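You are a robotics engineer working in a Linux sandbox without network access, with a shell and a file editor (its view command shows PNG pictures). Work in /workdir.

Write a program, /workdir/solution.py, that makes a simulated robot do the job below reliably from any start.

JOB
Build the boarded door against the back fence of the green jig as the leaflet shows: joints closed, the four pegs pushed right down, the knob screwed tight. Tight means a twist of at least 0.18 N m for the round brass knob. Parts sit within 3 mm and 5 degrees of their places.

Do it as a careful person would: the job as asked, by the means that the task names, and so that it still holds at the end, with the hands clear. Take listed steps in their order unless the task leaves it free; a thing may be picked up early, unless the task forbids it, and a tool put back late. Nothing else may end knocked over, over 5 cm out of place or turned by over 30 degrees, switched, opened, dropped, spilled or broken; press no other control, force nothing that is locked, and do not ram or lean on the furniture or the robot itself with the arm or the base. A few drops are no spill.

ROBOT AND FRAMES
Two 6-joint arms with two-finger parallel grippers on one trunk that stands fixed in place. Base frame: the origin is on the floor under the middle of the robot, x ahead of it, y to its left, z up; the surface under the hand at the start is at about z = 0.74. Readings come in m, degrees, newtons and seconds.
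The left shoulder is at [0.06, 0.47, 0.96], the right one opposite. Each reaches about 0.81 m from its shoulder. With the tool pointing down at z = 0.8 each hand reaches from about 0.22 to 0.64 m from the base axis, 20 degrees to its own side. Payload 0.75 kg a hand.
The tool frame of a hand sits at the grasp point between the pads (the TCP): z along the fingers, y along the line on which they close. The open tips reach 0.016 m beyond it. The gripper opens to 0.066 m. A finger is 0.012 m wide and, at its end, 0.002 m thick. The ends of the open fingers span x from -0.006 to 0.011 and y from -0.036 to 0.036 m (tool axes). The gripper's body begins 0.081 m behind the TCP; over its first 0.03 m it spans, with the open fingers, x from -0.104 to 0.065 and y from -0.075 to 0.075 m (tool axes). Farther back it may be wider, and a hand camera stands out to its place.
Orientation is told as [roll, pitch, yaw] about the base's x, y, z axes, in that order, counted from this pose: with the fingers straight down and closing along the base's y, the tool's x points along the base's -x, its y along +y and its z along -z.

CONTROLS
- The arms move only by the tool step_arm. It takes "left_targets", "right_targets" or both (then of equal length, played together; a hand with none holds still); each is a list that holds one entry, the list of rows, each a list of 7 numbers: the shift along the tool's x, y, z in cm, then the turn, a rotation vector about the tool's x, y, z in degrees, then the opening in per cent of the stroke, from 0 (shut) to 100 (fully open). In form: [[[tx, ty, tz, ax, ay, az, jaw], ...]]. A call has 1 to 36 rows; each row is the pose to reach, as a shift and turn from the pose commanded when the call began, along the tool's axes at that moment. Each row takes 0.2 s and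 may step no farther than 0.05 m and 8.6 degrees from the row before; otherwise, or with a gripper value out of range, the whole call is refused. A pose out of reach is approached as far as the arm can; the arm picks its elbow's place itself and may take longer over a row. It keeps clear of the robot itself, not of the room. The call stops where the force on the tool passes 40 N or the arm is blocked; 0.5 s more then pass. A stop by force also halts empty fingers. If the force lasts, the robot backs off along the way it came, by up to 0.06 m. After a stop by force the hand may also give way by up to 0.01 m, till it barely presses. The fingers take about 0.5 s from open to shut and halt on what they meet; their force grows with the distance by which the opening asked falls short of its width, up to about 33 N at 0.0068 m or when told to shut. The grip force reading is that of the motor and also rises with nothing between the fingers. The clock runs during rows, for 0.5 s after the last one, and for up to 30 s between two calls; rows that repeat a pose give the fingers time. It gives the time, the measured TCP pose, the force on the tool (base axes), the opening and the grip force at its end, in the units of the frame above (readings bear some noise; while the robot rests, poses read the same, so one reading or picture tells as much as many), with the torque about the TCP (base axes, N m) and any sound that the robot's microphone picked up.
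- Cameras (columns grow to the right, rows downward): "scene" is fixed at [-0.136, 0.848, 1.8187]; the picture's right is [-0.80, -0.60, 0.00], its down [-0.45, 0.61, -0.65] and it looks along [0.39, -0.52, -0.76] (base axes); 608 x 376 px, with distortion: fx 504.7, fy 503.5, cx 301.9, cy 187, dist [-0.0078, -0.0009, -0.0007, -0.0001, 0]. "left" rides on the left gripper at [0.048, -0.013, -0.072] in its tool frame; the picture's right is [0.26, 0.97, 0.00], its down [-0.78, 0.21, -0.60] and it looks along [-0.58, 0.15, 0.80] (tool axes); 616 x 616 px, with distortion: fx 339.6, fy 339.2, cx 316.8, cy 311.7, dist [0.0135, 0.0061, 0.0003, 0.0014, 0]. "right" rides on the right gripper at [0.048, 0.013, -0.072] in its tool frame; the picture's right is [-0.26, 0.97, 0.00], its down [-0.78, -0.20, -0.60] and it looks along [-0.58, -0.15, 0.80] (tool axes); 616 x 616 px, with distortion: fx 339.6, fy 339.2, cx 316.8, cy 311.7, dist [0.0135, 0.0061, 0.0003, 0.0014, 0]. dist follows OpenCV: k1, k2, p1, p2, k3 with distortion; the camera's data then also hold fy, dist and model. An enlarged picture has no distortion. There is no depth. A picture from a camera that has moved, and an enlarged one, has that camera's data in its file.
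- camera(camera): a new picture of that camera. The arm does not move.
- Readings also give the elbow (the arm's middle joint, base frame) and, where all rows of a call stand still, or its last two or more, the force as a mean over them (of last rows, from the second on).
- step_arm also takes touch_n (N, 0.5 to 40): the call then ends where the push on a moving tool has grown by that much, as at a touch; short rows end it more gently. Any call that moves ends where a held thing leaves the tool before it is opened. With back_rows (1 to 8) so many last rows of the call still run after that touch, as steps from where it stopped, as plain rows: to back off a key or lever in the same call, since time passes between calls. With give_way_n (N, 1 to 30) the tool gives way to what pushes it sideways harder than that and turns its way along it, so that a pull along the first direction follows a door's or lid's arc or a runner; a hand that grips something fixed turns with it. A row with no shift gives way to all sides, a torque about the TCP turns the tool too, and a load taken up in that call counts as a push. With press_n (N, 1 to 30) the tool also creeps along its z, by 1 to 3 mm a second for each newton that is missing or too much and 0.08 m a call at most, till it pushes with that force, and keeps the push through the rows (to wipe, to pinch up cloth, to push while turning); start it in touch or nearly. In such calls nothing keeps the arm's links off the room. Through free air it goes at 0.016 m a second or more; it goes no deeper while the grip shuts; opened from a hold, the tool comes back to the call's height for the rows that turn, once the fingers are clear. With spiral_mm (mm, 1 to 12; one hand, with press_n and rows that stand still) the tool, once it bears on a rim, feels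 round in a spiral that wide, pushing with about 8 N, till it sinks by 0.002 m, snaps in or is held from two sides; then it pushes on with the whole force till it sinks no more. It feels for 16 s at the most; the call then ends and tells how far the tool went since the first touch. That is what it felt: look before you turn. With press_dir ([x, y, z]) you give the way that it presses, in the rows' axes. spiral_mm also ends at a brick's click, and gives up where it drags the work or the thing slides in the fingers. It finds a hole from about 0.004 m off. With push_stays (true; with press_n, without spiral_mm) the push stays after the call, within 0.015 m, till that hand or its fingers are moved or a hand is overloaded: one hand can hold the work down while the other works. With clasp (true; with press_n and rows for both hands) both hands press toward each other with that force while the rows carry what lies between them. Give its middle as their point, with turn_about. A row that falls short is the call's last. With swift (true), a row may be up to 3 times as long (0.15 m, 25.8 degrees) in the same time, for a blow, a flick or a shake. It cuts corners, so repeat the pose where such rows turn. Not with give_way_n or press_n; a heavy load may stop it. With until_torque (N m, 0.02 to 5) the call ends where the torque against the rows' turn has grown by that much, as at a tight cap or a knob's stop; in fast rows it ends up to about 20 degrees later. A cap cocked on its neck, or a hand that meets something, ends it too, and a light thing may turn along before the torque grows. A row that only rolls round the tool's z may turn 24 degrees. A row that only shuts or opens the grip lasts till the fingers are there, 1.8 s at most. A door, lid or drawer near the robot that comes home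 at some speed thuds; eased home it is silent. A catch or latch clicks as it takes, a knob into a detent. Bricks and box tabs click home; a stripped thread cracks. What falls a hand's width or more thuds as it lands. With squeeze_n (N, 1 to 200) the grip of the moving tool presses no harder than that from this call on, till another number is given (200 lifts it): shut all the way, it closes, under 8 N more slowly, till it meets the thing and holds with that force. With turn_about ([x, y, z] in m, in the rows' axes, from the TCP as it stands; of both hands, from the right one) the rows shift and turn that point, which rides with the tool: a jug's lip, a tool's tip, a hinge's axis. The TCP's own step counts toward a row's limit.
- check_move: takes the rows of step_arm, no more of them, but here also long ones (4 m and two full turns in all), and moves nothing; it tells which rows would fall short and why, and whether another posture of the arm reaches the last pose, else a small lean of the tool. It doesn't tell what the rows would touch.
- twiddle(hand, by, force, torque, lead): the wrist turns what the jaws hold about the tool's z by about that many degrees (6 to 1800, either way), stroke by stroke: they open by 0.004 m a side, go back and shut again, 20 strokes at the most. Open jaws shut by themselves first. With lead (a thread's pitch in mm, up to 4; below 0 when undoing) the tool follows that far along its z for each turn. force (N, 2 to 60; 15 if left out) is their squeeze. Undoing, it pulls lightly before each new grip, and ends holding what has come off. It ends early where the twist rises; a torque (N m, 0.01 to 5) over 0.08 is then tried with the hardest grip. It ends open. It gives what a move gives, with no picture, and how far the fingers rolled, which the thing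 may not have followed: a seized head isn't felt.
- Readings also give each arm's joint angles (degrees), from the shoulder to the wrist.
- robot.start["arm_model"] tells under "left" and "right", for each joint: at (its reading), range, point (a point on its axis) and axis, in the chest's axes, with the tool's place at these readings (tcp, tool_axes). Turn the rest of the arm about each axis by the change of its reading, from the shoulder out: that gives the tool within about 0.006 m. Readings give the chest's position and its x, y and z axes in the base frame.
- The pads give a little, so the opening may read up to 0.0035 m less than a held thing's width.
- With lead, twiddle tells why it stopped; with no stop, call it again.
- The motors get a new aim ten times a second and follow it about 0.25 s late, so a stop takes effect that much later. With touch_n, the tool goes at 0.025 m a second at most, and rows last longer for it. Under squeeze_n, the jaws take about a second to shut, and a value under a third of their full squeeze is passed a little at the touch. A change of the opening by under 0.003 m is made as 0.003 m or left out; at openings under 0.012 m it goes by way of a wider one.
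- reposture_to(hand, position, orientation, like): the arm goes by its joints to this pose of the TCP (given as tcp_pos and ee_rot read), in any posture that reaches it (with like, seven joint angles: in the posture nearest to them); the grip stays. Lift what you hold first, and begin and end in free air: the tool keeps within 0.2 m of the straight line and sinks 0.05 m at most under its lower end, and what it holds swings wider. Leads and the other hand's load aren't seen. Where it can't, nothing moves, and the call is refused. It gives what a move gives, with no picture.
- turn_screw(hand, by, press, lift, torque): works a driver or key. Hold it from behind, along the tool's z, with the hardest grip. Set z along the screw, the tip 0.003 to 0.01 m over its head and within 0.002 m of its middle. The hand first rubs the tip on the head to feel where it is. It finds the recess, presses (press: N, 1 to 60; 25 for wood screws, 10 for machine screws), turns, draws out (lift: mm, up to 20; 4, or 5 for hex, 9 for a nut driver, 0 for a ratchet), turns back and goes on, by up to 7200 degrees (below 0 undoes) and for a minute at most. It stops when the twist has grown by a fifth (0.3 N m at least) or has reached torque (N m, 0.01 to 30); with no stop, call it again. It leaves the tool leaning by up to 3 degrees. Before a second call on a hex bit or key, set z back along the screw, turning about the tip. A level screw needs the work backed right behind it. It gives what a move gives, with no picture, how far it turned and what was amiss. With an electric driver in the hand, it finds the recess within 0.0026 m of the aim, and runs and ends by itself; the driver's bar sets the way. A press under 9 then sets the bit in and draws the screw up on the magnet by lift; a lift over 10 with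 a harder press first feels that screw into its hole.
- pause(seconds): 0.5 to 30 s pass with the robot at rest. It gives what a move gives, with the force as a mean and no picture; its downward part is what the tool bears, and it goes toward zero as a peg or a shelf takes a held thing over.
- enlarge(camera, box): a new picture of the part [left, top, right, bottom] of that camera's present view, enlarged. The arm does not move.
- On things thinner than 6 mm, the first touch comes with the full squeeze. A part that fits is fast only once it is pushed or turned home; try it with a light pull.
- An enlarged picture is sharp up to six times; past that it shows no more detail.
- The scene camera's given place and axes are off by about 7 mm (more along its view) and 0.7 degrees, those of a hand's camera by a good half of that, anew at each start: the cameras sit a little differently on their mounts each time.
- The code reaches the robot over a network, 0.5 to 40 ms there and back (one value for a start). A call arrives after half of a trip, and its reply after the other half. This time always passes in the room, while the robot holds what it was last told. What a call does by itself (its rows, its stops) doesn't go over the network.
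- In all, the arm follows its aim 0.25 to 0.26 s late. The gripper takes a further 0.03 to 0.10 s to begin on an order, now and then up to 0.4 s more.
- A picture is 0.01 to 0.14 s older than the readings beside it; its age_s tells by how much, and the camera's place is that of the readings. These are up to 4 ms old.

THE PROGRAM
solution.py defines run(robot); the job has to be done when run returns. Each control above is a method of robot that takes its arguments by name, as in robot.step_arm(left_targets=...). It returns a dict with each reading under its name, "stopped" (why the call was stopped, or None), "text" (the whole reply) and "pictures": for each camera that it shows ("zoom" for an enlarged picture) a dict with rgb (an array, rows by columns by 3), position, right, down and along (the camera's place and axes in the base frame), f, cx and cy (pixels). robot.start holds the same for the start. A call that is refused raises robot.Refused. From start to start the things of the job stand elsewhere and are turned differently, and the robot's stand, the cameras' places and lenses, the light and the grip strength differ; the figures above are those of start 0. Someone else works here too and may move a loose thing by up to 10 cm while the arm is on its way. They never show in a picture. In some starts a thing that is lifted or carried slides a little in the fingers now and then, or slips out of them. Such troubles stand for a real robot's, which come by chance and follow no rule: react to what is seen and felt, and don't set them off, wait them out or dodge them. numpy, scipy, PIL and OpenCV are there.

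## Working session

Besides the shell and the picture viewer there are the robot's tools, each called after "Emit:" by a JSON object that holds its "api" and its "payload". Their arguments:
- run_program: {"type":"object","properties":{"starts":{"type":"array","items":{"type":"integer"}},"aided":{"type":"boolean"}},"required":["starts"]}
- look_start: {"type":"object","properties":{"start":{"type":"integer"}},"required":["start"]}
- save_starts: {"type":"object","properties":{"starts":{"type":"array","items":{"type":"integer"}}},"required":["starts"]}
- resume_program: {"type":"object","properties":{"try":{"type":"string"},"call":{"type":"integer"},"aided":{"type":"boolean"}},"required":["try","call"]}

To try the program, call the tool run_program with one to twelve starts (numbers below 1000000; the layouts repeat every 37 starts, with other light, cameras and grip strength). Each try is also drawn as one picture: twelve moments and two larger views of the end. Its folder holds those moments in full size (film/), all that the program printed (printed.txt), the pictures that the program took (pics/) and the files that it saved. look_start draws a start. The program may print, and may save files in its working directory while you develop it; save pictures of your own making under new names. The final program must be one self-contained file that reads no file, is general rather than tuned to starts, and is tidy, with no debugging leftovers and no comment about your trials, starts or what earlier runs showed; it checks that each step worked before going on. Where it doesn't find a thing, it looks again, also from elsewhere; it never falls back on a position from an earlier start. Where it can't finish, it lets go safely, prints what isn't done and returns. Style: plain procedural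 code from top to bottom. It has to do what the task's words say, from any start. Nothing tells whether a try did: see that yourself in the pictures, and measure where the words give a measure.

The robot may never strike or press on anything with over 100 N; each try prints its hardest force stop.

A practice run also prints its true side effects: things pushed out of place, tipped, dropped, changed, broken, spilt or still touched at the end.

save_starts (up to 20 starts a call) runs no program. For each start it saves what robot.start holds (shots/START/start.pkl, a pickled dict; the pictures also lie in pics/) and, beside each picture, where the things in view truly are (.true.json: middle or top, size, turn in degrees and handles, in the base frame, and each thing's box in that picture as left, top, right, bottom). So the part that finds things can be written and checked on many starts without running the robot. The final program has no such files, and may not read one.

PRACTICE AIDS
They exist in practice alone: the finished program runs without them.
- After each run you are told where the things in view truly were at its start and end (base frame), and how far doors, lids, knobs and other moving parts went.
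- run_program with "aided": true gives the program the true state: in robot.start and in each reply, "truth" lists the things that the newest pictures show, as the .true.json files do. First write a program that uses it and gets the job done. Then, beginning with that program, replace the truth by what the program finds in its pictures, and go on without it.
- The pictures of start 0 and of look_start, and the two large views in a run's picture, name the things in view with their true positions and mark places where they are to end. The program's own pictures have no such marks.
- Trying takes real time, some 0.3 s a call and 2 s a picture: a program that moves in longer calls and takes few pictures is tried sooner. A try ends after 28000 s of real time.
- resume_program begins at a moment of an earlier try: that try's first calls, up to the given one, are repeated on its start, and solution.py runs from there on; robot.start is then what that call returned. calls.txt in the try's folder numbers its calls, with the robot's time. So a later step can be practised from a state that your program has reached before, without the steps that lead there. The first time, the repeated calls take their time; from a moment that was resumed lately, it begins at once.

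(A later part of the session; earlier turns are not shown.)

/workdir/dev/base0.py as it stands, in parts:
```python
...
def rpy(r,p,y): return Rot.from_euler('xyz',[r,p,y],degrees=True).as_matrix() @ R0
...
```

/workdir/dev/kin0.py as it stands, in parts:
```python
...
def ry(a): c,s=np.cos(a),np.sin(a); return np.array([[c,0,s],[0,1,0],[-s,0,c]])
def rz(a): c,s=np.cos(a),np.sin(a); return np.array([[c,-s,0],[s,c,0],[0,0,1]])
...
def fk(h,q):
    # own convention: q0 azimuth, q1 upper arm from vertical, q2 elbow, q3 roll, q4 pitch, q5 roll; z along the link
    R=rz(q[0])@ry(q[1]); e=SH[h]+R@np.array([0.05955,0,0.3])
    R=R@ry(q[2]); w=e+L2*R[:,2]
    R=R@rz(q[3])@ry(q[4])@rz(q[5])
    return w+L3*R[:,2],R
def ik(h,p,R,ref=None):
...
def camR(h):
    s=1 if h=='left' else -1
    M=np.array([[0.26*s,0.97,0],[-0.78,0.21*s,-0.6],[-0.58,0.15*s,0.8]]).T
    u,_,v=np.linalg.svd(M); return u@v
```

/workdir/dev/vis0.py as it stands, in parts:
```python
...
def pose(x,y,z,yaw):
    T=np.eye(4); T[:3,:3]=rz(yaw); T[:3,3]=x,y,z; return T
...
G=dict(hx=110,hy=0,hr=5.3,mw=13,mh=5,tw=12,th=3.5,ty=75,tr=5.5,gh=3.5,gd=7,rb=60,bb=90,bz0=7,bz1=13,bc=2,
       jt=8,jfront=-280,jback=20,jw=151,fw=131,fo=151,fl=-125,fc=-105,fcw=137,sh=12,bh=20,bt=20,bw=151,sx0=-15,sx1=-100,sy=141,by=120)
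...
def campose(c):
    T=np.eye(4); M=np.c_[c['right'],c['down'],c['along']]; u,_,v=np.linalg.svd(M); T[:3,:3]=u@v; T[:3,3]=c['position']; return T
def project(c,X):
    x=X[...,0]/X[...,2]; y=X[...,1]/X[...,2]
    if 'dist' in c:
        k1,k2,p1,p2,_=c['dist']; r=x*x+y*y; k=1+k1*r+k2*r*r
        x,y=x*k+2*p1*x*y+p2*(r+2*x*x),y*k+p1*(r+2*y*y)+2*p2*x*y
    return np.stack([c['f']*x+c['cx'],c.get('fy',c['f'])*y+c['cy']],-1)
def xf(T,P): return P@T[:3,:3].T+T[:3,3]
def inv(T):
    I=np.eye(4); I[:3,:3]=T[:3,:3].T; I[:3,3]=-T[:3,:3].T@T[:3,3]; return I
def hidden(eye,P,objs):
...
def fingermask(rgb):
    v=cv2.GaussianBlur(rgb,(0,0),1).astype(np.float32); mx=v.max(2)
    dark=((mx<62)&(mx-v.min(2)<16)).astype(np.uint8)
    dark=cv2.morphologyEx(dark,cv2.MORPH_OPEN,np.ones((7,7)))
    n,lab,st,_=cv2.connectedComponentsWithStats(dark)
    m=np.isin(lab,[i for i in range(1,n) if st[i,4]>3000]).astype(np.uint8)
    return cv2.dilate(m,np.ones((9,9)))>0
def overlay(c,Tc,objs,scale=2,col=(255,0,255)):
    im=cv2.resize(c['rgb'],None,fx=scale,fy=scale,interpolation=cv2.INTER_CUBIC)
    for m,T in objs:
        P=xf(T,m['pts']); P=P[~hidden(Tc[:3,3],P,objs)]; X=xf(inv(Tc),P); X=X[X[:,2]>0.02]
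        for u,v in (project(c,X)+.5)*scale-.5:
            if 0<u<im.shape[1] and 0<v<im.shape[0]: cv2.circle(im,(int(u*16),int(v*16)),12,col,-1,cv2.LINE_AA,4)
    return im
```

View /workdir/pics/a.png

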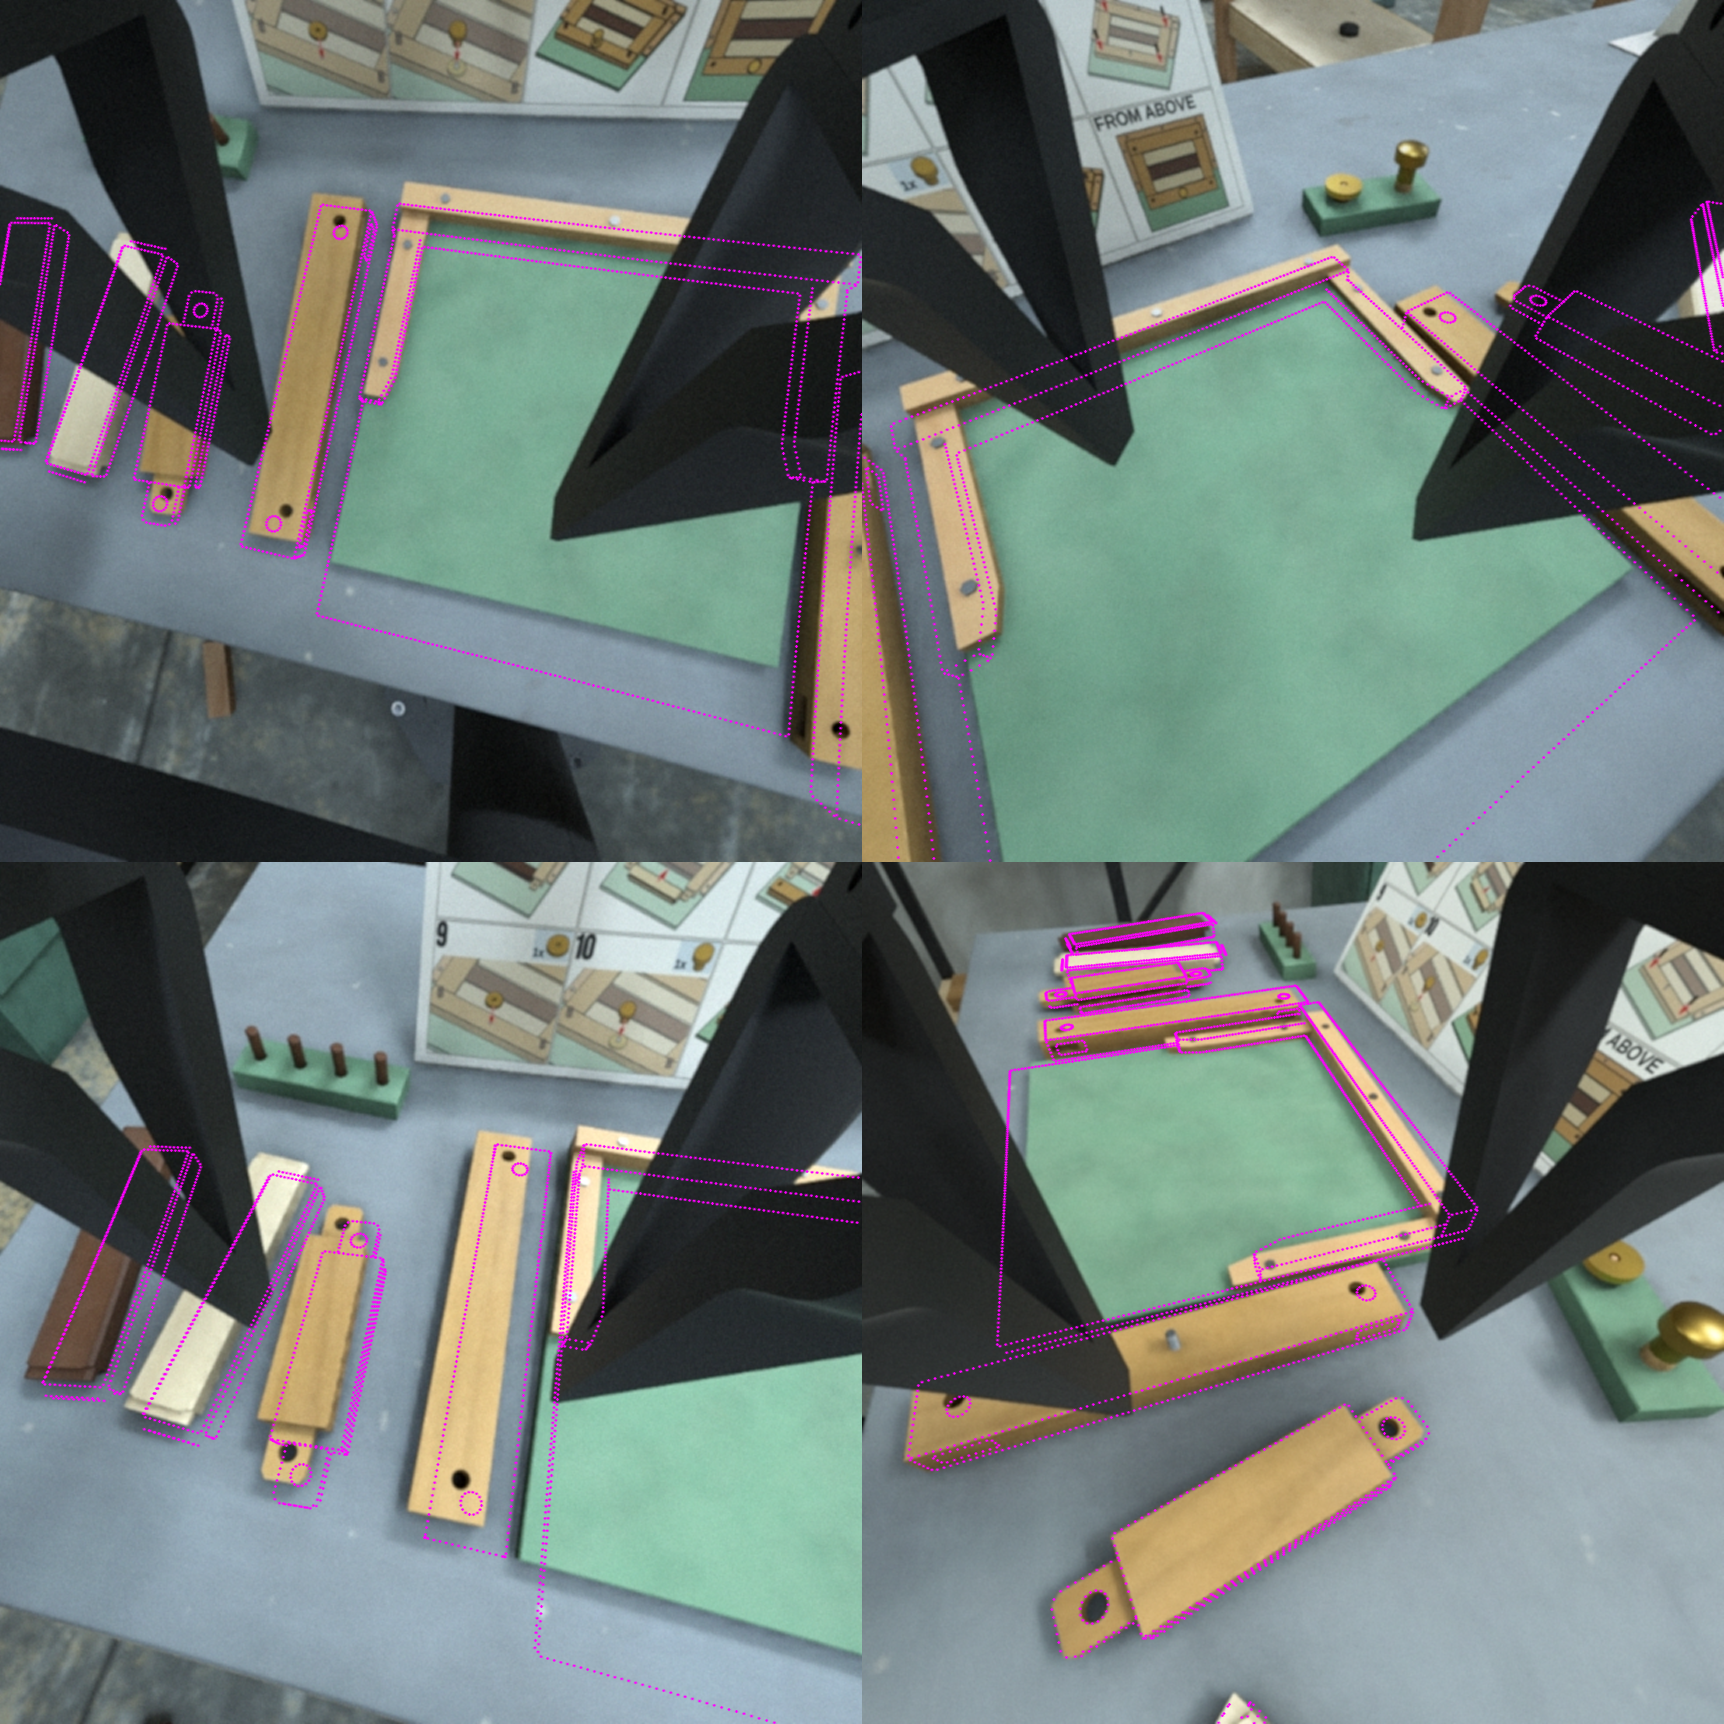

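```bash
cd /workdir; cat >> dev/vis0.py <<'EOF'
def prep(c):
    if 'gx' in c: return
    im=cv2.GaussianBlur(np.sqrt(c['rgb'].astype(np.float32)*255),(0,0),0.8)
    c['gx']=cv2.Sobel(im,cv2.CV_32F,1,0)/8; c['gy']=cv2.Sobel(im,cv2.CV_32F,0,1)/8
    c['mask']=fingermask(c['rgb']); c['gx'][c['mask']]=0; c['gy'][c['mask']]=0
def samples(c,Tc,objs,m,T,margin=3):
    P=xf(T,m['pts']); X=xf(inv(Tc),P); ok=X[:,2]>0.03
    X[~ok,2]=1; uv=project(c,X); H,W=c['mask'].shape
    ok&=(uv>margin).all(1)&(uv[:,0]<W-1-margin)&(uv[:,1]<H-1-margin)
    i=np.nonzero(ok)[0]; i=i[~c['mask'][uv[i,1].astype(int),uv[i,0].astype(int)]]
    i=i[~hidden(Tc[:3,3],P[i],objs)]
    t=project(c,xf(inv(Tc),P[i]+1e-3*m['tans'][i]@T[:3,:3].T))-uv[i]
    l=np.linalg.norm(t,axis=1); k=l>0.25*c['f']*1e-3/X[i,2]; t=t[k]/l[k,None]; i=i[k]
    return i,uv[i],np.c_[-t[:,1],t[:,0]]
def search(c,uv,n,R):
    s=np.arange(-R-1,R+1.1,0.5); t=np.c_[n[:,1],-n[:,0]]
    g=0
    for k in(-1.5,0,1.5):
        q=(uv[:,None]+s[None,:,None]*n[:,None]+k*t[:,None]).astype(np.float32)
        gx=cv2.remap(c['gx'],q[...,0],q[...,1],cv2.INTER_LINEAR); gy=cv2.remap(c['gy'],q[...,0],q[...,1],cv2.INTER_LINEAR)
        g=g+(gx*n[:,None,:1]+gy*n[:,None,1:])/3
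    g=np.linalg.norm(g,axis=2)
    a,b,d=g[:,:-2],g[:,1:-1],g[:,2:]
    sc=np.where((b>=a)&(b>d)&(b>1.5),np.sqrt(b)*np.exp(-.5*(s[1:-1]/(0.6*R))**2),0)
    j=sc.argmax(1); r=np.arange(len(uv)); a,b,d=a[r,j],b[r,j],d[r,j]
    off=s[1:-1][j]+0.25*(a-d)/np.minimum(a-2*b+d,-1e-6)
    return off,np.where(sc[r,j]>0,np.minimum(b/5,1),0)
def twist(d):
    T=np.eye(4); T[:3,:3]=Rot.from_rotvec(d[3:]).as_matrix(); T[:3,3]=d[:3]; return T
def coarse(c,Tc,objs,sig=np.array([.004,.004,.004,.04,.04,.04]),seed=0):
    rng=np.random.default_rng(seed)
    maps=[]
    for k in range(8):
        a=k*np.pi/8; g=np.linalg.norm(c['gx']*np.cos(a)+c['gy']*np.sin(a),axis=2); o=np.linalg.norm(-c['gx']*np.sin(a)+c['gy']*np.cos(a),axis=2)
        maps.append(np.minimum(np.maximum(g-2*o-1,0)/5,1))
    P=[];B=[]
    for m,T in objs:
        i,uv,n=samples(c,Tc,objs,m,T); P.append(xf(T,m['pts'][i])); B.append(np.round(np.arctan2(n[:,1],n[:,0])*8/np.pi).astype(int)%8)
    P=np.vstack(P);B=np.concatenate(B); k=rng.permutation(len(P))[:400]; X=xf(inv(Tc),P[k]);B=B[k]
    D=rng.normal(size=(4000,6))*sig
    for bl,sh in((6,.35),(4,.2),(3,.12),(2,.07),(1.5,.04)):
        M=np.stack([cv2.GaussianBlur(cv2.dilate(m,np.ones((int(bl)//2*2+1,)*2)),(0,0),bl/2) for m in maps])
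        Y=np.einsum('hij,hni->hnj',Rot.from_rotvec(D[:,3:]).as_matrix(),X[None]-D[:,None,:3])
        uv=np.clip(project(c,Y).round().astype(int),0,615)
        sc=M[B[None],uv[...,1],uv[...,0]].mean(1)-0.002*((D/sig)**2).sum(1)
        best=D[np.argsort(-sc)[:30]]
        D=np.repeat(best,50,0); D[len(best):]+=0; D=np.r_[best,D+rng.normal(size=D.shape)*sig*sh*rng.uniform(0.3,1.5,(len(D),1))]
    return Tc@twist(best[0])
EOF
cat > dev/a4.py <<'EOF'
for f in('base0','kin0','vis0'): exec(open(f'dev/{f}.py').read())
from PIL import Image
import json,glob,sys
np.set_printoptions(precision=2,suppress=True,linewidth=160)
L=[e for e in pickle.load(open('runs/004_start0/log.pkl','rb')) if e['tag']=='pic']
d=np.radians
G.update(hy=-5,jfront=-260,fl=-135,fc=-115)
fun=[stile,stile,rail,rail,board,board,board,jig]
OP=np.array([(.47,.273,d(2)),(.416,-.109,d(3)),(.427,.367,d(-85)),(.439,-.198,d(-76)),(.45,.437,d(-2)),(.456,.523,d(10)),(.461,-.344,d(129)),(.592,.082,d(2))])
OP0=OP.copy()
cnt=[f()['counts'] for f in fun]
def mk(G,OP): return [(f(G,c),pose(p[0],p[1],.74,p[2])) for f,c,p in zip(fun,cnt,OP)]
objs=mk(G,OP)
C=[e['pic'] for e in L]
for c in C: prep(c)
T0=[campose(c) for c in C]
t=time.time(); TC=[coarse(c,T,objs) for c,T in zip(C,T0)]; print(time.time()-t)
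keys=[k for k in G if k not in('sx0','sx1','sy','by')]
for it,R in enumerate([6,6,5,4,4,3,3,3,2,2,2,2]):
    objs=mk(G,OP); 
    dG=[mk({**G,k:G[k]+.01},OP) for k in keys] if it>1 else []
    nG=len(keys); n=6*len(C)+3*len(OP)+nG; A=np.zeros((n,n)); b=np.zeros(n); st=[]
    for ci,c in enumerate(C):
        Tc=TC[ci]; es=[]
        for oi,(m,T) in enumerate(objs):
            i,uv,nn=samples(c,Tc,objs,m,T)
            if len(i)<3: continue
            off,w=search(c,uv,nn,R); w=w/(1+(off/(R/4))**2); es.append(off[w>0])
            J=np.zeros((len(i),n)); f=lambda Tc,T,m:((project(c,xf(inv(Tc)@T,m['pts'][i]))-uv)*nn).sum(1)
            for k in range(6): J[:,6*ci+k]=f(Tc@twist(np.eye(6)[k]*1e-5),T,m)/1e-5
            for k in range(3):
                p=OP[oi]+np.eye(3)[k]*1e-5; J[:,6*len(C)+3*oi+k]=f(Tc,pose(p[0],p[1],.74,p[2]),m)/1e-5
            for k,o2 in enumerate(dG): J[:,n-nG+k]=f(Tc,T,o2[oi][0])/.01
            A+=J.T@(J*w[:,None]); b+=J.T@(w*off)
        st.append(np.median(np.abs(np.concatenate(es))))
    for ci in range(len(C)):
        E=inv(TC[ci])@T0[ci]; e=np.r_[E[:3,3],Rot.from_matrix(E[:3,:3]).as_rotvec()]; w=1/np.array([.01]*3+[.06]*3)**2*.1
        k=np.arange(6)+6*ci; A[k,k]+=w; b[k]+=w*e
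    for oi in range(7):
        k=6*len(C)+3*oi+np.arange(3); w=1/np.array([.0003,.0003,.005])**2; A[k,k]+=w; b[k]+=w*(OP0[oi]-OP[oi])
    k=np.arange(n-nG,n); A[k,k]+=1
    x=np.linalg.solve(A,b)
    TC=[T@twist(x[6*i:6*i+6]) for i,T in enumerate(TC)]; OP+=x[6*len(C):n-nG].reshape(-1,3)
    for k,v in zip(keys,x[n-nG:]): G[k]+=v
print(np.array(st)); print({k:round(float(G[k]),1) for k in keys}); print((OP-OP0)*[1e3,1e3,57.3])
pickle.dump((TC,OP,G),open('dev/ba.pkl','wb'))
objs=mk(G,OP)
ims=[overlay(C[i],TC[i],objs,1.4)[::-1,::-1] for i in(4,3,8,17)]
Image.fromarray(np.vstack([np.hstack(ims[:2]),np.hstack(ims[2:])])).save('pics/a.png')
for e,Ta,Tb in zip(L,T0,TC):
    h=e['h']; r=e['r']; Tt=np.eye(4); Tt[:3,:3]=rpy(*r[h+'_ee_rot']); Tt[:3,3]=r[h+'_tcp_pos']
    E=inv(Tt)@Tb@inv(Ta)@Tt
    print(h[0],np.degrees(ik(h,Tt[:3,3],Tt[:3,:3])).round(0),'tool frame dp',E[:3,3]*1e3,'rot',Rot.from_matrix(E[:3,:3]).as_rotvec(degrees=True))
EOF
time python3 dev/a4.py
```

```text
20.765843152999878
[0.32 0.24 0.2  0.26 0.48 0.39 0.31 0.42 0.26 0.28 0.41 0.33 0.41 0.23 0.19 0.27 0.29 0.44 0.54 0.55 0.35 0.3  0.37 0.24 0.39 0.35]
{'hx': 110.2, 'hy': -4.5, 'hr': 4.5, 'mw': 12.5, 'mh': 9.3, 'tw': 12.2, 'th': 3.2, 'ty': 75.1, 'tr': 4.8, 'gh': 3.6, 'gd': 7.0, 'rb': 60.1, 'bb': 89.3, 'bz0': 7.2, 'bz1': 13.3, 'bc': 0.1, 'jt': 11.9, 'jfront': -260.0, 'jback': 20.4, 'jw': 152.3, 'fw': 131.1, 'fo': 152.0, 'fl': -135.7, 'fc': -115.8, 'fcw': 136.5, 'sh': 7.3, 'bh': 19.5, 'bt': 19.5, 'bw': 152.0}
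[[-0.    0.83  0.12]
 [-0.44 -0.06 -0.14]
 [ 0.26  0.93  0.36]
 [ 0.25 -0.28  0.05]
 [-0.01 -0.3  -0.38]
 [-0.09 -0.67  0.22]
 [ 0.04 -0.46  0.38]
 [-1.46 -6.43 -1.95]]
l [-35.  49.  30. -20. 124. -43.] tool frame dp [10.17  2.9  -2.68] rot [0.08 1.37 2.08]
l [-31.  24.  71.  -4. 105. -12.] tool frame dp [ 5.31 -2.55 -6.53] rot [2.83 1.4  1.55]
l [-44.  37.  61.  -7.  89. -43.] tool frame dp [ 4.88  3.43 -8.78] rot [1.58 2.16 1.28]
l [-47.  33.  69.  -0.  78.  -3.] tool frame dp [ 8.23  0.74 -5.76] rot [2.76 0.88 0.49]
l [-35.  27.  79.  -0.  74.  55.] tool frame dp [ 8.44 -3.24 -4.89] rot [ 2.71 -1.47  0.42]
l [-29.  48.  53. -14. 105.  61.] tool frame dp [ 8.77 -4.61 -8.05] rot [ 2.03 -1.99  1.79]
l [-52.  29.  86.  19.  54. -61.] tool frame dp [ 0.95  4.63 -1.28] rot [0.63 2.06 0.23]
l [-38.  27.  91. -30.  49.  29.] tool frame dp [  3.55  -0.22 -10.43] rot [ 1.75 -0.1  -0.33]
l [-26.  11.  99.  -5.  80. -24.] tool frame dp [ 5.14 -3.01 -4.96] rot [2.46 1.66 1.06]
l [-28.   9. 111.  -1.  60. -57.] tool frame dp [ 4.22 -1.37 -4.23] rot [0.58 2.05 0.25]
l [ -43.   40.   56.   -0.   84. -113.] tool frame dp [ 0.17 -2.1  -3.89] rot [-1.44  1.23  1.27]
l [-55.  39.  73.   0.  69. -56.] tool frame dp [ 4.31  1.65 -5.19] rot [ 0.95  1.14 -0.14]
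l [-39.  37.  76.  -0.  67. -40.] tool frame dp [ 4.18 -0.82 -5.74] rot [1.68 1.96 0.47]
r [ 35.  49.  30.  20. 125.  43.] tool frame dp [ 1.61  2.65 -2.79] rot [ 1.35 -0.73  1.33]
r [ 31.  24.  71.   4. 105.  12.] tool frame dp [ 0.18  4.61 -5.08] rot [ 1.2  -0.17  0.9 ]
r [45. 37. 61.  7. 89. 44.] tool frame dp [ 3.63  0.46 -3.44] rot [ 1.12 -1.26  0.38]
r [47. 33. 69. -0. 78.  3.] tool frame dp [ 1.86  2.34 -3.73] rot [ 1.13 -0.53  0.79]
r [ 35.  27.  79.  -0.  74. -55.] tool frame dp [ 0.94  1.61 -3.05] rot [0.87 0.16 0.65]
r [ 29.  48.  53.  14. 105. -61.] tool frame dp [ 2.06  1.59 -2.75] rot [1.48 0.51 0.56]
r [ 52.  29.  86. -19.  54.  61.] tool frame dp [ 2.13  2.39 -5.48] rot [-0.38 -0.94  0.06]
r [ 37.  27.  91.  30.  49. -29.] tool frame dp [ 2.25  3.5  -2.92] rot [ 1.59 -0.23 -0.16]
r [26. 10. 99.  5. 79. 24.] tool frame dp [-3.31  4.08 -5.43] rot [1.75 0.27 0.04]
r [ 28.   9. 111.   1.  60.  57.] tool frame dp [-0.03  4.15 -4.87] rot [ 1.4  -0.38 -0.26]
r [ 43.  40.  56.   0.  84. 113.] tool frame dp [ 0.25  0.31 -3.37] rot [ 0.07 -1.19  0.06]
r [55. 39. 73. -0. 69. 56.] tool frame dp [ 3.16  2.09 -5.21] rot [ 0.35 -1.57  0.38]
r [39. 38. 76.  0. 67. 40.] tool frame dp [ 4.23  5.43 -3.37] rot [ 0.85 -0.96  0.  ]
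real	0m34.445s
user	0m41.643s
sys	0m2.154s
```

View /workdir/pics/a.png

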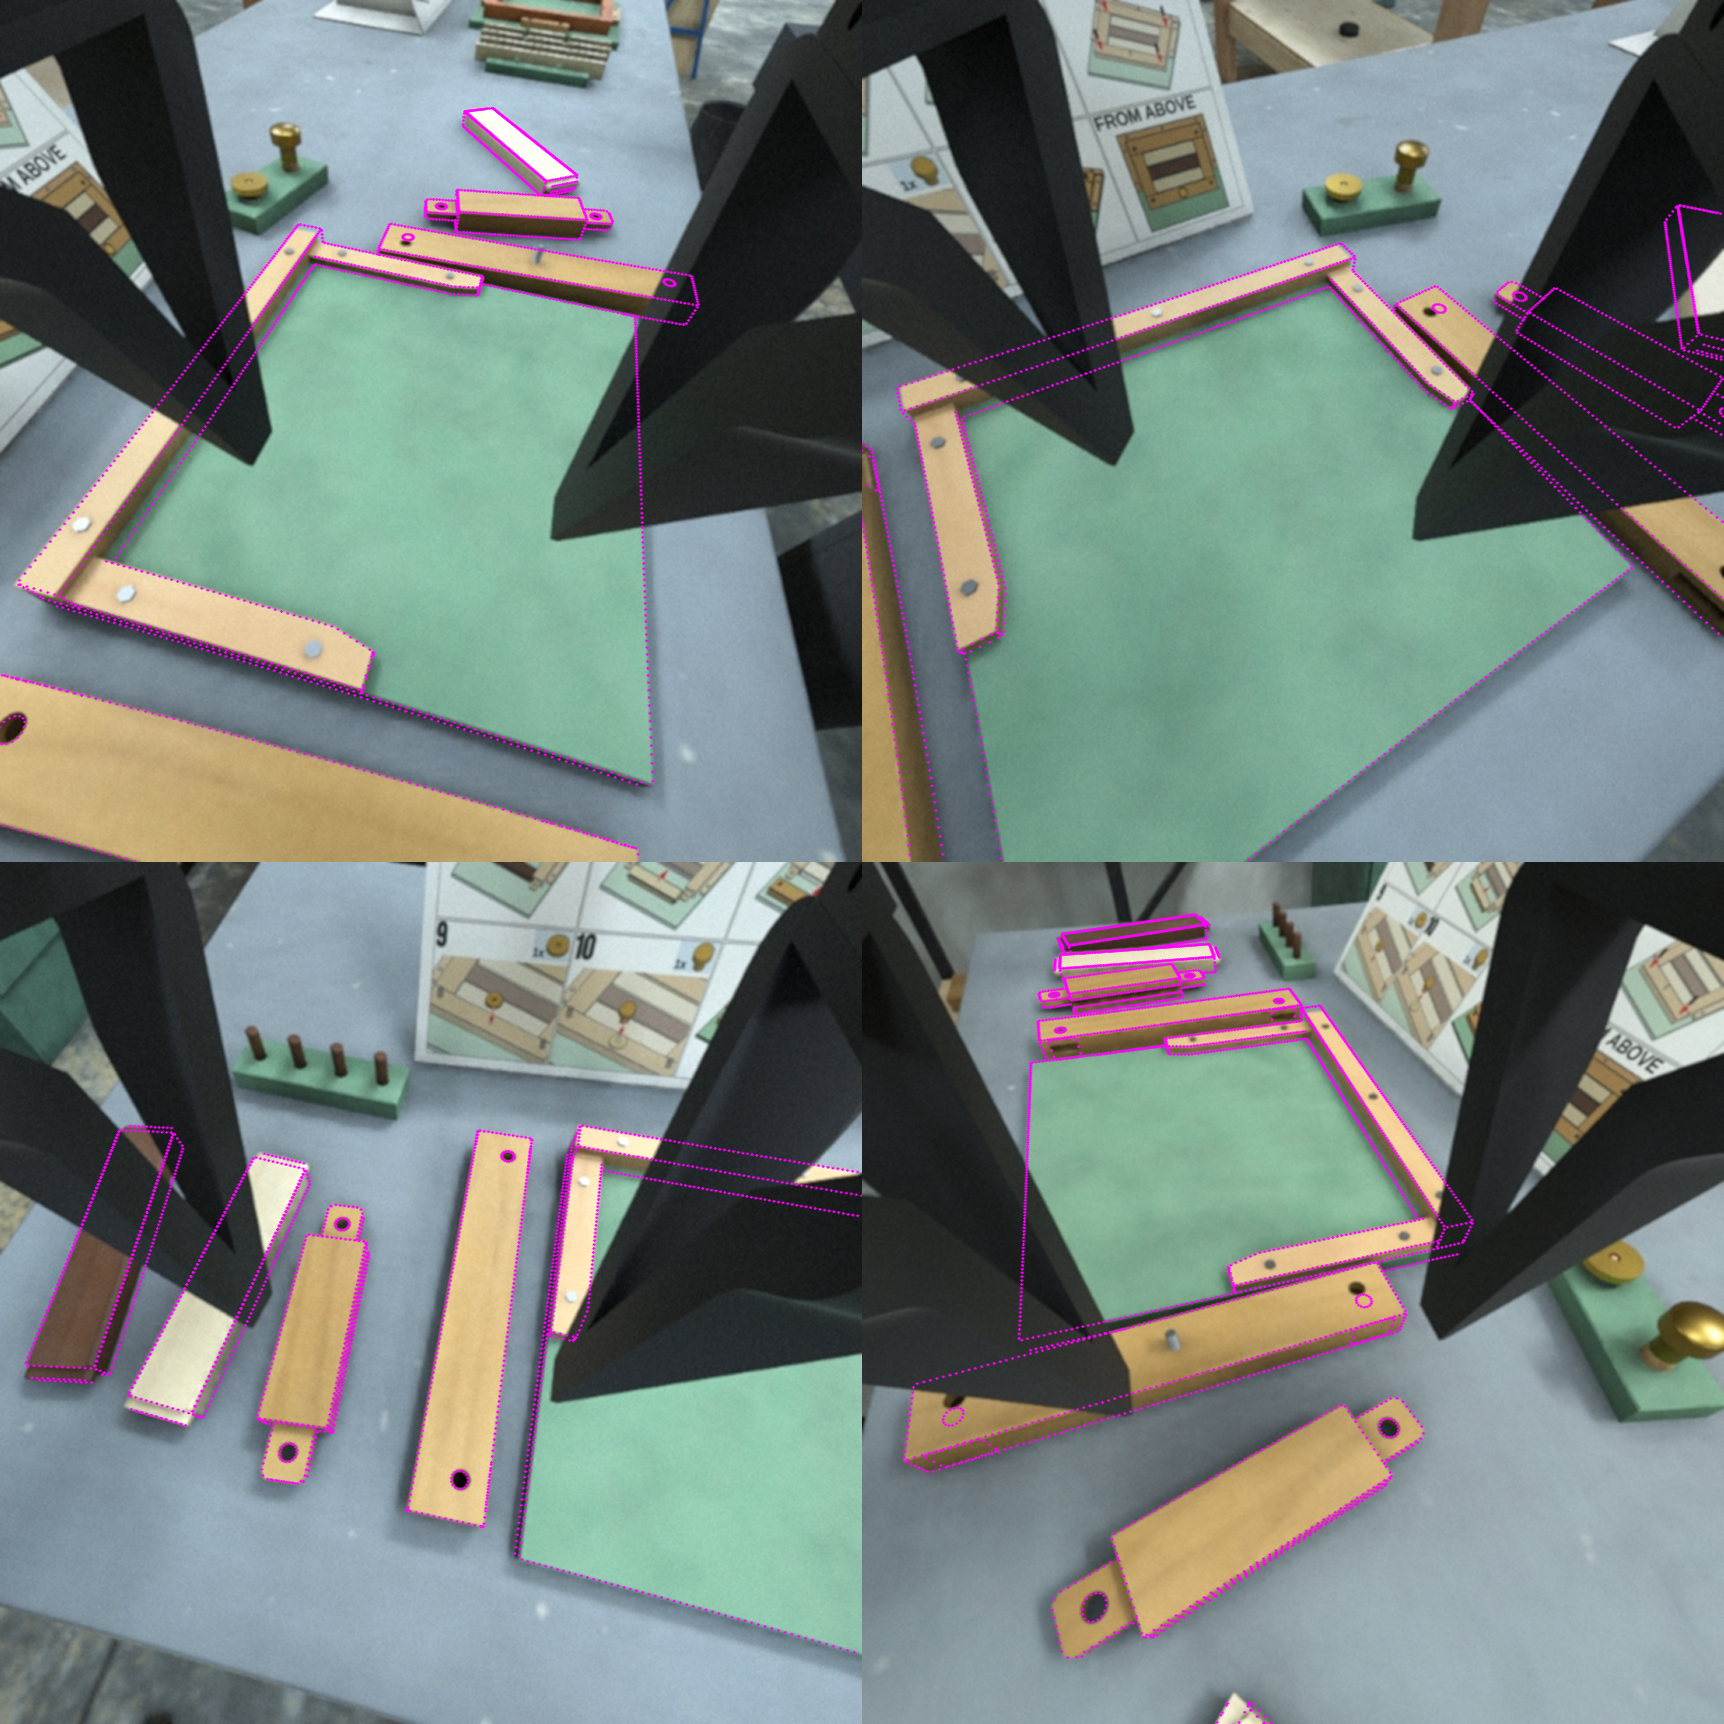

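```bash
cd /workdir; sed -i 's/(.416,-.109,d(3)),(.427/(.416,-.109,d(183)),(.427/' dev/a4.py; sed -i "s/np.sqrt(c\['rgb'\].astype(np.float32)\*255)/c['rgb'].astype(np.float32)/" dev/vis0.py; python3 dev/a4.py | head -5; cat > dev/a5.py <<'EOF'
for f in('base0','kin0','vis0'): exec(open(f'dev/{f}.py').read())
from scipy.optimize import least_squares
np.set_printoptions(precision=2,suppress=True,linewidth=160)
LL=pickle.load(open('runs/004_start0/log.pkl','rb'))
L=[e for e in LL if e['tag']=='pic']; Cm=[LL[i-1] for i,e in enumerate(LL) if e['tag']=='pic']
TC,OP,G=pickle.load(open('dev/ba.pkl','rb'))
def T4(p,R): T=np.eye(4); T[:3,:3]=R; T[:3,3]=p; return T
def grav(h,q):
    def U(q):
        R=rz(q[0])@ry(q[1]); e=R@np.array([0.05955,0,0.3]); R=R@ry(q[2]); w=e+L2*R[:,2]; R=R@rz(q[3])@ry(q[4])@rz(q[5]); t=w+0.09*R[:,2]+0.015*R[:,0]
        return 9.8*(0.8*e[2]*.7+0.7*(e[2]+w[2])/2+0.8*t[2])
    return np.array([-(U(q+1e-5*np.eye(6)[j])-U(q))/1e-5 for j in range(6)])
for h in('left','right'):
    D=[]
    for e,cm,Tb in zip(L,Cm,TC):
        if e['h']!=h: continue
        r=e['r']; Tt=T4(r[h+'_tcp_pos'],rpy(*r[h+'_ee_rot'])); M=inv(Tt)@campose(e['pic']); q=ik(h,Tt[:3,3],Tt[:3,:3])
        D.append((q,M,Tb,grav(h,q),ik(h,cm['p'],cm['R'])-q))
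    M0=D[0][1]; print(M0[:3,3]*1e3,np.std([x[1][:3,3] for x in D],0)*1e3)
    for mode in range(4):
        def res(x):
            o=[]
            for q,M,Tb,g,dc in D:
                qq=q+x[:6]+(x[12:18]*g/[1,5,3,.5,.5,.1] if mode in(1,3) else 0)+(x[18:24]*np.tanh(dc/0.003) if mode>=2 else 0)
                T=T4(*fk(h,qq))@M@twist(x[6:12]); E=inv(T@inv(M))@Tb@inv(M)
                o.append(np.r_[E[:3,3]*1e3,Rot.from_matrix(E[:3,:3]).as_rotvec(degrees=True)*4])
            return np.r_[np.concatenate(o),x[:6]/.05,x[6:9]/.004,x[9:12]/.01,x[12:]/.02]
        s=least_squares(res,np.zeros(24)); e=s.fun[:6*len(D)].reshape(-1,6)/[1,1,1,4,4,4]
        print(h,mode,'rms',e.std(0),'off',np.degrees(s.x[:6]),'cam',s.x[6:9]*1e3,np.degrees(s.x[9:12]),'\n    sag',np.degrees(s.x[12:18]),'lash',np.degrees(s.x[18:]))
    print(e)
EOF
python3 dev/a5.py
```

```text
20.307917594909668
[0.27 0.22 0.15 0.28 0.46 0.35 0.27 0.31 0.25 0.27 0.36 0.35 0.44 0.21 0.18 0.27 0.42 0.39 0.47 0.61 0.36 0.32 0.35 0.21 0.38 0.37]
{'hx': 110.4, 'hy': -4.9, 'hr': 4.7, 'mw': 12.7, 'mh': 4.5, 'tw': 12.1, 'th': 3.3, 'ty': 75.2, 'tr': 5.0, 'gh': 3.7, 'gd': 7.0, 'rb': 60.1, 'bb': 89.3, 'bz0': 7.1, 'bz1': 13.3, 'bc': 0.2, 'jt': 11.7, 'jfront': -260.8, 'jback': 19.8, 'jw': 152.0, 'fw': 131.0, 'fo': 151.7, 'fl': -136.3, 'fc': -116.5, 'fcw': 136.3, 'sh': 7.6, 'bh': 19.3, 'bt': 19.3, 'bw': 151.4}
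[[ 0.08  0.78  0.1 ]
 [-0.36  0.14 -0.17]
[ 47.8  -13.02 -73.1 ] [0.29 0.25 0.19]
left 0 rms [1.18 1.73 1.16 0.4  0.4  0.31] off [ 1.19  0.32 -0.8  -2.09  1.54  2.17] cam [-0.39 -2.07 -6.32] [ 0.05 -0.46 -0.24] 
    sag [0. 0. 0. 0. 0. 0.] lash [0. 0. 0. 0. 0. 0.]
left 1 rms [1.24 1.73 1.08 0.36 0.39 0.3 ] off [ 1.19  0.77 -1.19 -2.16  1.45  2.22] cam [-0.31 -1.96 -6.54] [ 0.02 -0.46 -0.24] 
    sag [ 0.   -0.28  0.37  0.31 -0.3  -0.47] lash [0. 0. 0. 0. 0. 0.]
left 2 rms [1.29 1.69 1.18 0.33 0.39 0.27] off [ 1.2   0.32 -0.85 -1.96  1.6   2.19] cam [-0.35 -2.28 -6.19] [ 0.03 -0.47 -0.26] 
    sag [-0.  0.  0. -0.  0. -0.] lash [-0.03 -0.04 -0.03 -0.24  0.01 -0.22]
left 3 rms [1.35 1.63 1.14 0.32 0.38 0.25] off [ 1.19  0.88 -1.22 -1.95  1.45  2.23] cam [-0.25 -1.98 -6.64] [-0.03 -0.47 -0.26] 
    sag [ 0.   -0.34  0.39 -0.16 -0.36 -0.43] lash [-0.05 -0.03 -0.05 -0.27 -0.02 -0.21]
[[ 0.5  -0.41  0.61 -0.62  0.92 -0.45]
 [-2.09 -1.23 -0.28  0.15 -0.05 -0.09]
 [ 0.76  2.   -1.3  -0.1  -0.13 -0.05]
 [ 1.6  -1.1  -0.11  0.07 -0.08  0.01]
 [ 0.72  4.28  0.59  0.49 -0.14  0.6 ]
 [-0.06 -0.65  0.5  -0.43 -0.14  0.08]
 [-2.46  0.51  0.69  0.4   0.3   0.12]
 [ 0.79 -1.48 -2.81 -0.27  0.2  -0.19]
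 [-0.62 -0.21  1.16  0.23 -0.12  0.06]
 [-0.14  0.59  0.63 -0.06  0.02  0.05]
 [-0.76 -0.65  1.23 -0.28 -0.27  0.14]
 [ 2.7   0.6   0.39  0.16 -0.82 -0.37]
 [-0.61 -2.34 -1.57  0.35  0.29  0.1 ]]
[ 48.08  13.02 -71.49] [0.27 0.24 0.16]
right 0 rms [1.47 1.37 0.77 0.43 0.33 0.25] off [ 0.43  0.08 -0.09 -0.84 -0.11  0.95] cam [ 1.87  0.6  -4.91] [-0.36 -0.31 -0.25] 
    sag [0. 0. 0. 0. 0. 0.] lash [0. 0. 0. 0. 0. 0.]
right 1 rms [1.44 1.36 0.89 0.36 0.31 0.23] off [ 0.43  0.52 -1.75 -0.76 -0.22  0.96] cam [ 1.79  0.63 -5.03] [-0.33 -0.32 -0.25] 
    sag [ 0.   -0.3   1.63  0.58 -0.23  0.21] lash [0. 0. 0. 0. 0. 0.]
right 2 rms [1.26 1.05 0.81 0.45 0.35 0.21] off [ 0.44  0.02 -0.08 -0.85 -0.07  0.95] cam [ 1.84  0.39 -4.53] [-0.37 -0.29 -0.24] 
    sag [-0.  0.  0. -0. -0. -0.] lash [-0.01 -0.14 -0.21 -0.16 -0.13 -0.16]
right 3 rms [1.24 1.14 0.85 0.38 0.33 0.16] off [ 0.44  0.48 -1.48 -0.76 -0.26  0.97] cam [ 1.8   0.58 -4.68] [-0.37 -0.31 -0.24] 
    sag [ 0.   -0.32  1.42  0.57 -0.41  0.45] lash [ 0.   -0.14 -0.24 -0.14 -0.17 -0.2 ]
[[ 0.31  0.45  0.8   0.04  0.28  0.26]
 [-0.21  2.03 -1.15 -0.12  0.16  0.02]
 [ 1.15 -1.15  0.5  -0.07 -0.37  0.1 ]
 [ 0.08 -1.5   0.68 -0.38 -0.09  0.15]
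 [ 0.99 -0.11  0.7  -0.05 -0.05  0.13]
 [ 0.92 -0.85  1.03  0.46 -0.09 -0.03]
 [-0.65 -1.06 -0.26 -0.68 -0.14  0.07]
 [-0.93  1.31  0.15  0.41 -0.34 -0.01]
 [-2.08  0.59 -1.58  0.44  0.78 -0.11]
 [-0.73 -0.12 -0.86  0.57  0.46 -0.17]
 [-2.05 -0.49  0.74  0.21 -0.31 -0.13]
 [ 1.02 -0.9  -1.09 -0.5  -0.3   0.12]
 [ 2.29  1.96  0.09 -0.24 -0.04 -0.39]]
```

```bash
cd /workdir; cat > dev/a6.py <<'EOF'
for f in('base0','kin0','vis0'): exec(open(f'dev/{f}.py').read())
from PIL import Image
np.set_printoptions(precision=1,suppress=True,linewidth=160)
def T4(p,R): T=np.eye(4); T[:3,:3]=R; T[:3,3]=p; return T
ims=[]
for i in range(20):
    s=pickle.load(open(f'shots/{i}/start.pkl','rb')); o=[]
    for h in('left','right'):
        c=s['pictures'][h]; M=inv(T4(s[h+'_tcp_pos'],rpy(*s[h+'_ee_rot'])))@campose(c)
        o+=[M[:3,3]*1e3,Rot.from_matrix(camR(h).T@M[:3,:3]).as_rotvec(degrees=True),s[h+'_opening']]
        if i<6:
            im=np.ascontiguousarray((255*(c['rgb']/255.)**.5).astype(np.uint8))
            for u,v in project(c,xf(inv(M),np.array([[x,y,.016] for x in(-.006,.006) for y in(-.033,.033)]))): cv2.circle(im,(int(u),int(v)),3,(255,0,255),-1)
            ims.append(im[::-1,::-1][:500])
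    print(i,*o)
Image.fromarray(np.vstack([np.hstack(ims[k:k+4]) for k in(0,4,8)])).resize((1848,1125)).save('pics/a.png')
EOF
python3 dev/a6.py
```

```text
0 [ 48.  -12.6 -72.9] [ 0.1 -0.   0.2] 0.0661 [ 48.5  12.6 -71.6] [ 0.1 -0.  -0.2] 0.0661
1 [ 48.  -13.3 -72.7] [0.1 0.1 0.2] 0.066 [ 48.2  13.4 -71.2] [ 0.2 -0.1 -0.1] 0.066
2 [ 48.2 -13.1 -72.7] [0.1 0.  0.1] 0.066 [ 48.   13.  -71.4] [ 0.1 -0.1 -0.2] 0.066
3 [ 48.8 -12.4 -72.9] [0.  0.  0.2] 0.066 [ 47.9  12.3 -71.2] [ 0.  -0.  -0.1] 0.066
4 [ 48.2 -13.1 -72.6] [ 0.1 -0.   0.2] 0.066 [ 48.6  13.3 -71.2] [ 0.1 -0.1 -0.2] 0.066
5 [ 48.1 -12.4 -72.9] [0.  0.  0.1] 0.066 [ 48.8  12.7 -71. ] [-0.   0.  -0.2] 0.066
6 [ 48.8 -12.5 -72.8] [ 0.  -0.   0.1] 0.066 [ 48.1  12.4 -71.1] [ 0.  -0.  -0.2] 0.066
7 [ 48.  -13.3 -72.9] [0.2 0.  0.2] 0.066 [ 48.6  13.4 -71.1] [ 0.1 -0.1 -0.2] 0.066
8 [ 48.7 -12.8 -72.9] [0.1 0.1 0.1] 0.066 [ 47.9  12.6 -71.3] [ 0.   0.  -0.2] 0.066
9 [ 48.4 -12.5 -72.6] [0.1 0.1 0.2] 0.066 [ 48.3  12.5 -71. ] [ 0.1 -0.  -0.2] 0.066
10 [ 48.4 -12.7 -72.8] [0.  0.  0.2] 0.066 [ 48.7  12.6 -71.7] [ 0.1 -0.  -0.2] 0.066
11 [ 48.3 -12.3 -72.6] [0.1 0.1 0.2] 0.0659 [ 48.8  12.4 -71.7] [ 0.1 -0.  -0.2] 0.0659
12 [ 49.2 -12.8 -72.4] [0.1 0.1 0.2] 0.0661 [ 47.9  12.4 -71.3] [ 0.1  0.  -0.2] 0.0661
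13 [ 48.3 -12.5 -72.8] [0.1 0.  0.1] 0.066 [ 48.5  12.4 -71.3] [ 0.1 -0.  -0.1] 0.066
14 [ 46.4 -12.5 -70.1] [0.1 0.  0.2] 0.066 [ 47.7  13.2 -71.3] [ 0.1 -0.  -0.2] 0.066
15 [ 48.1 -12.5 -72.9] [-0.   0.1  0.2] 0.0659 [ 49.   13.  -71.5] [ 0.1  0.1 -0.2] 0.0659
16 [ 48.3 -13.4 -72.9] [-0.   0.1  0.2] 0.0661 [ 48.5  13.3 -71.3] [ 0.   0.  -0.1] 0.0661
17 [ 48.7 -12.8 -72.6] [0.  0.  0.2] 0.066 [ 47.8  13.  -71.7] [ 0.  -0.1 -0.1] 0.066
18 [ 47.9 -13.  -72.6] [ 0.1 -0.1  0.3] 0.0661 [ 48.4  13.1 -71.5] [ 0.1 -0.1 -0.1] 0.0661
19 [ 48.5 -11.9 -72.9] [ 0.  -0.   0.1] 0.066 [ 48.5  12.2 -71.3] [ 0.1 -0.  -0.2] 0.066
```

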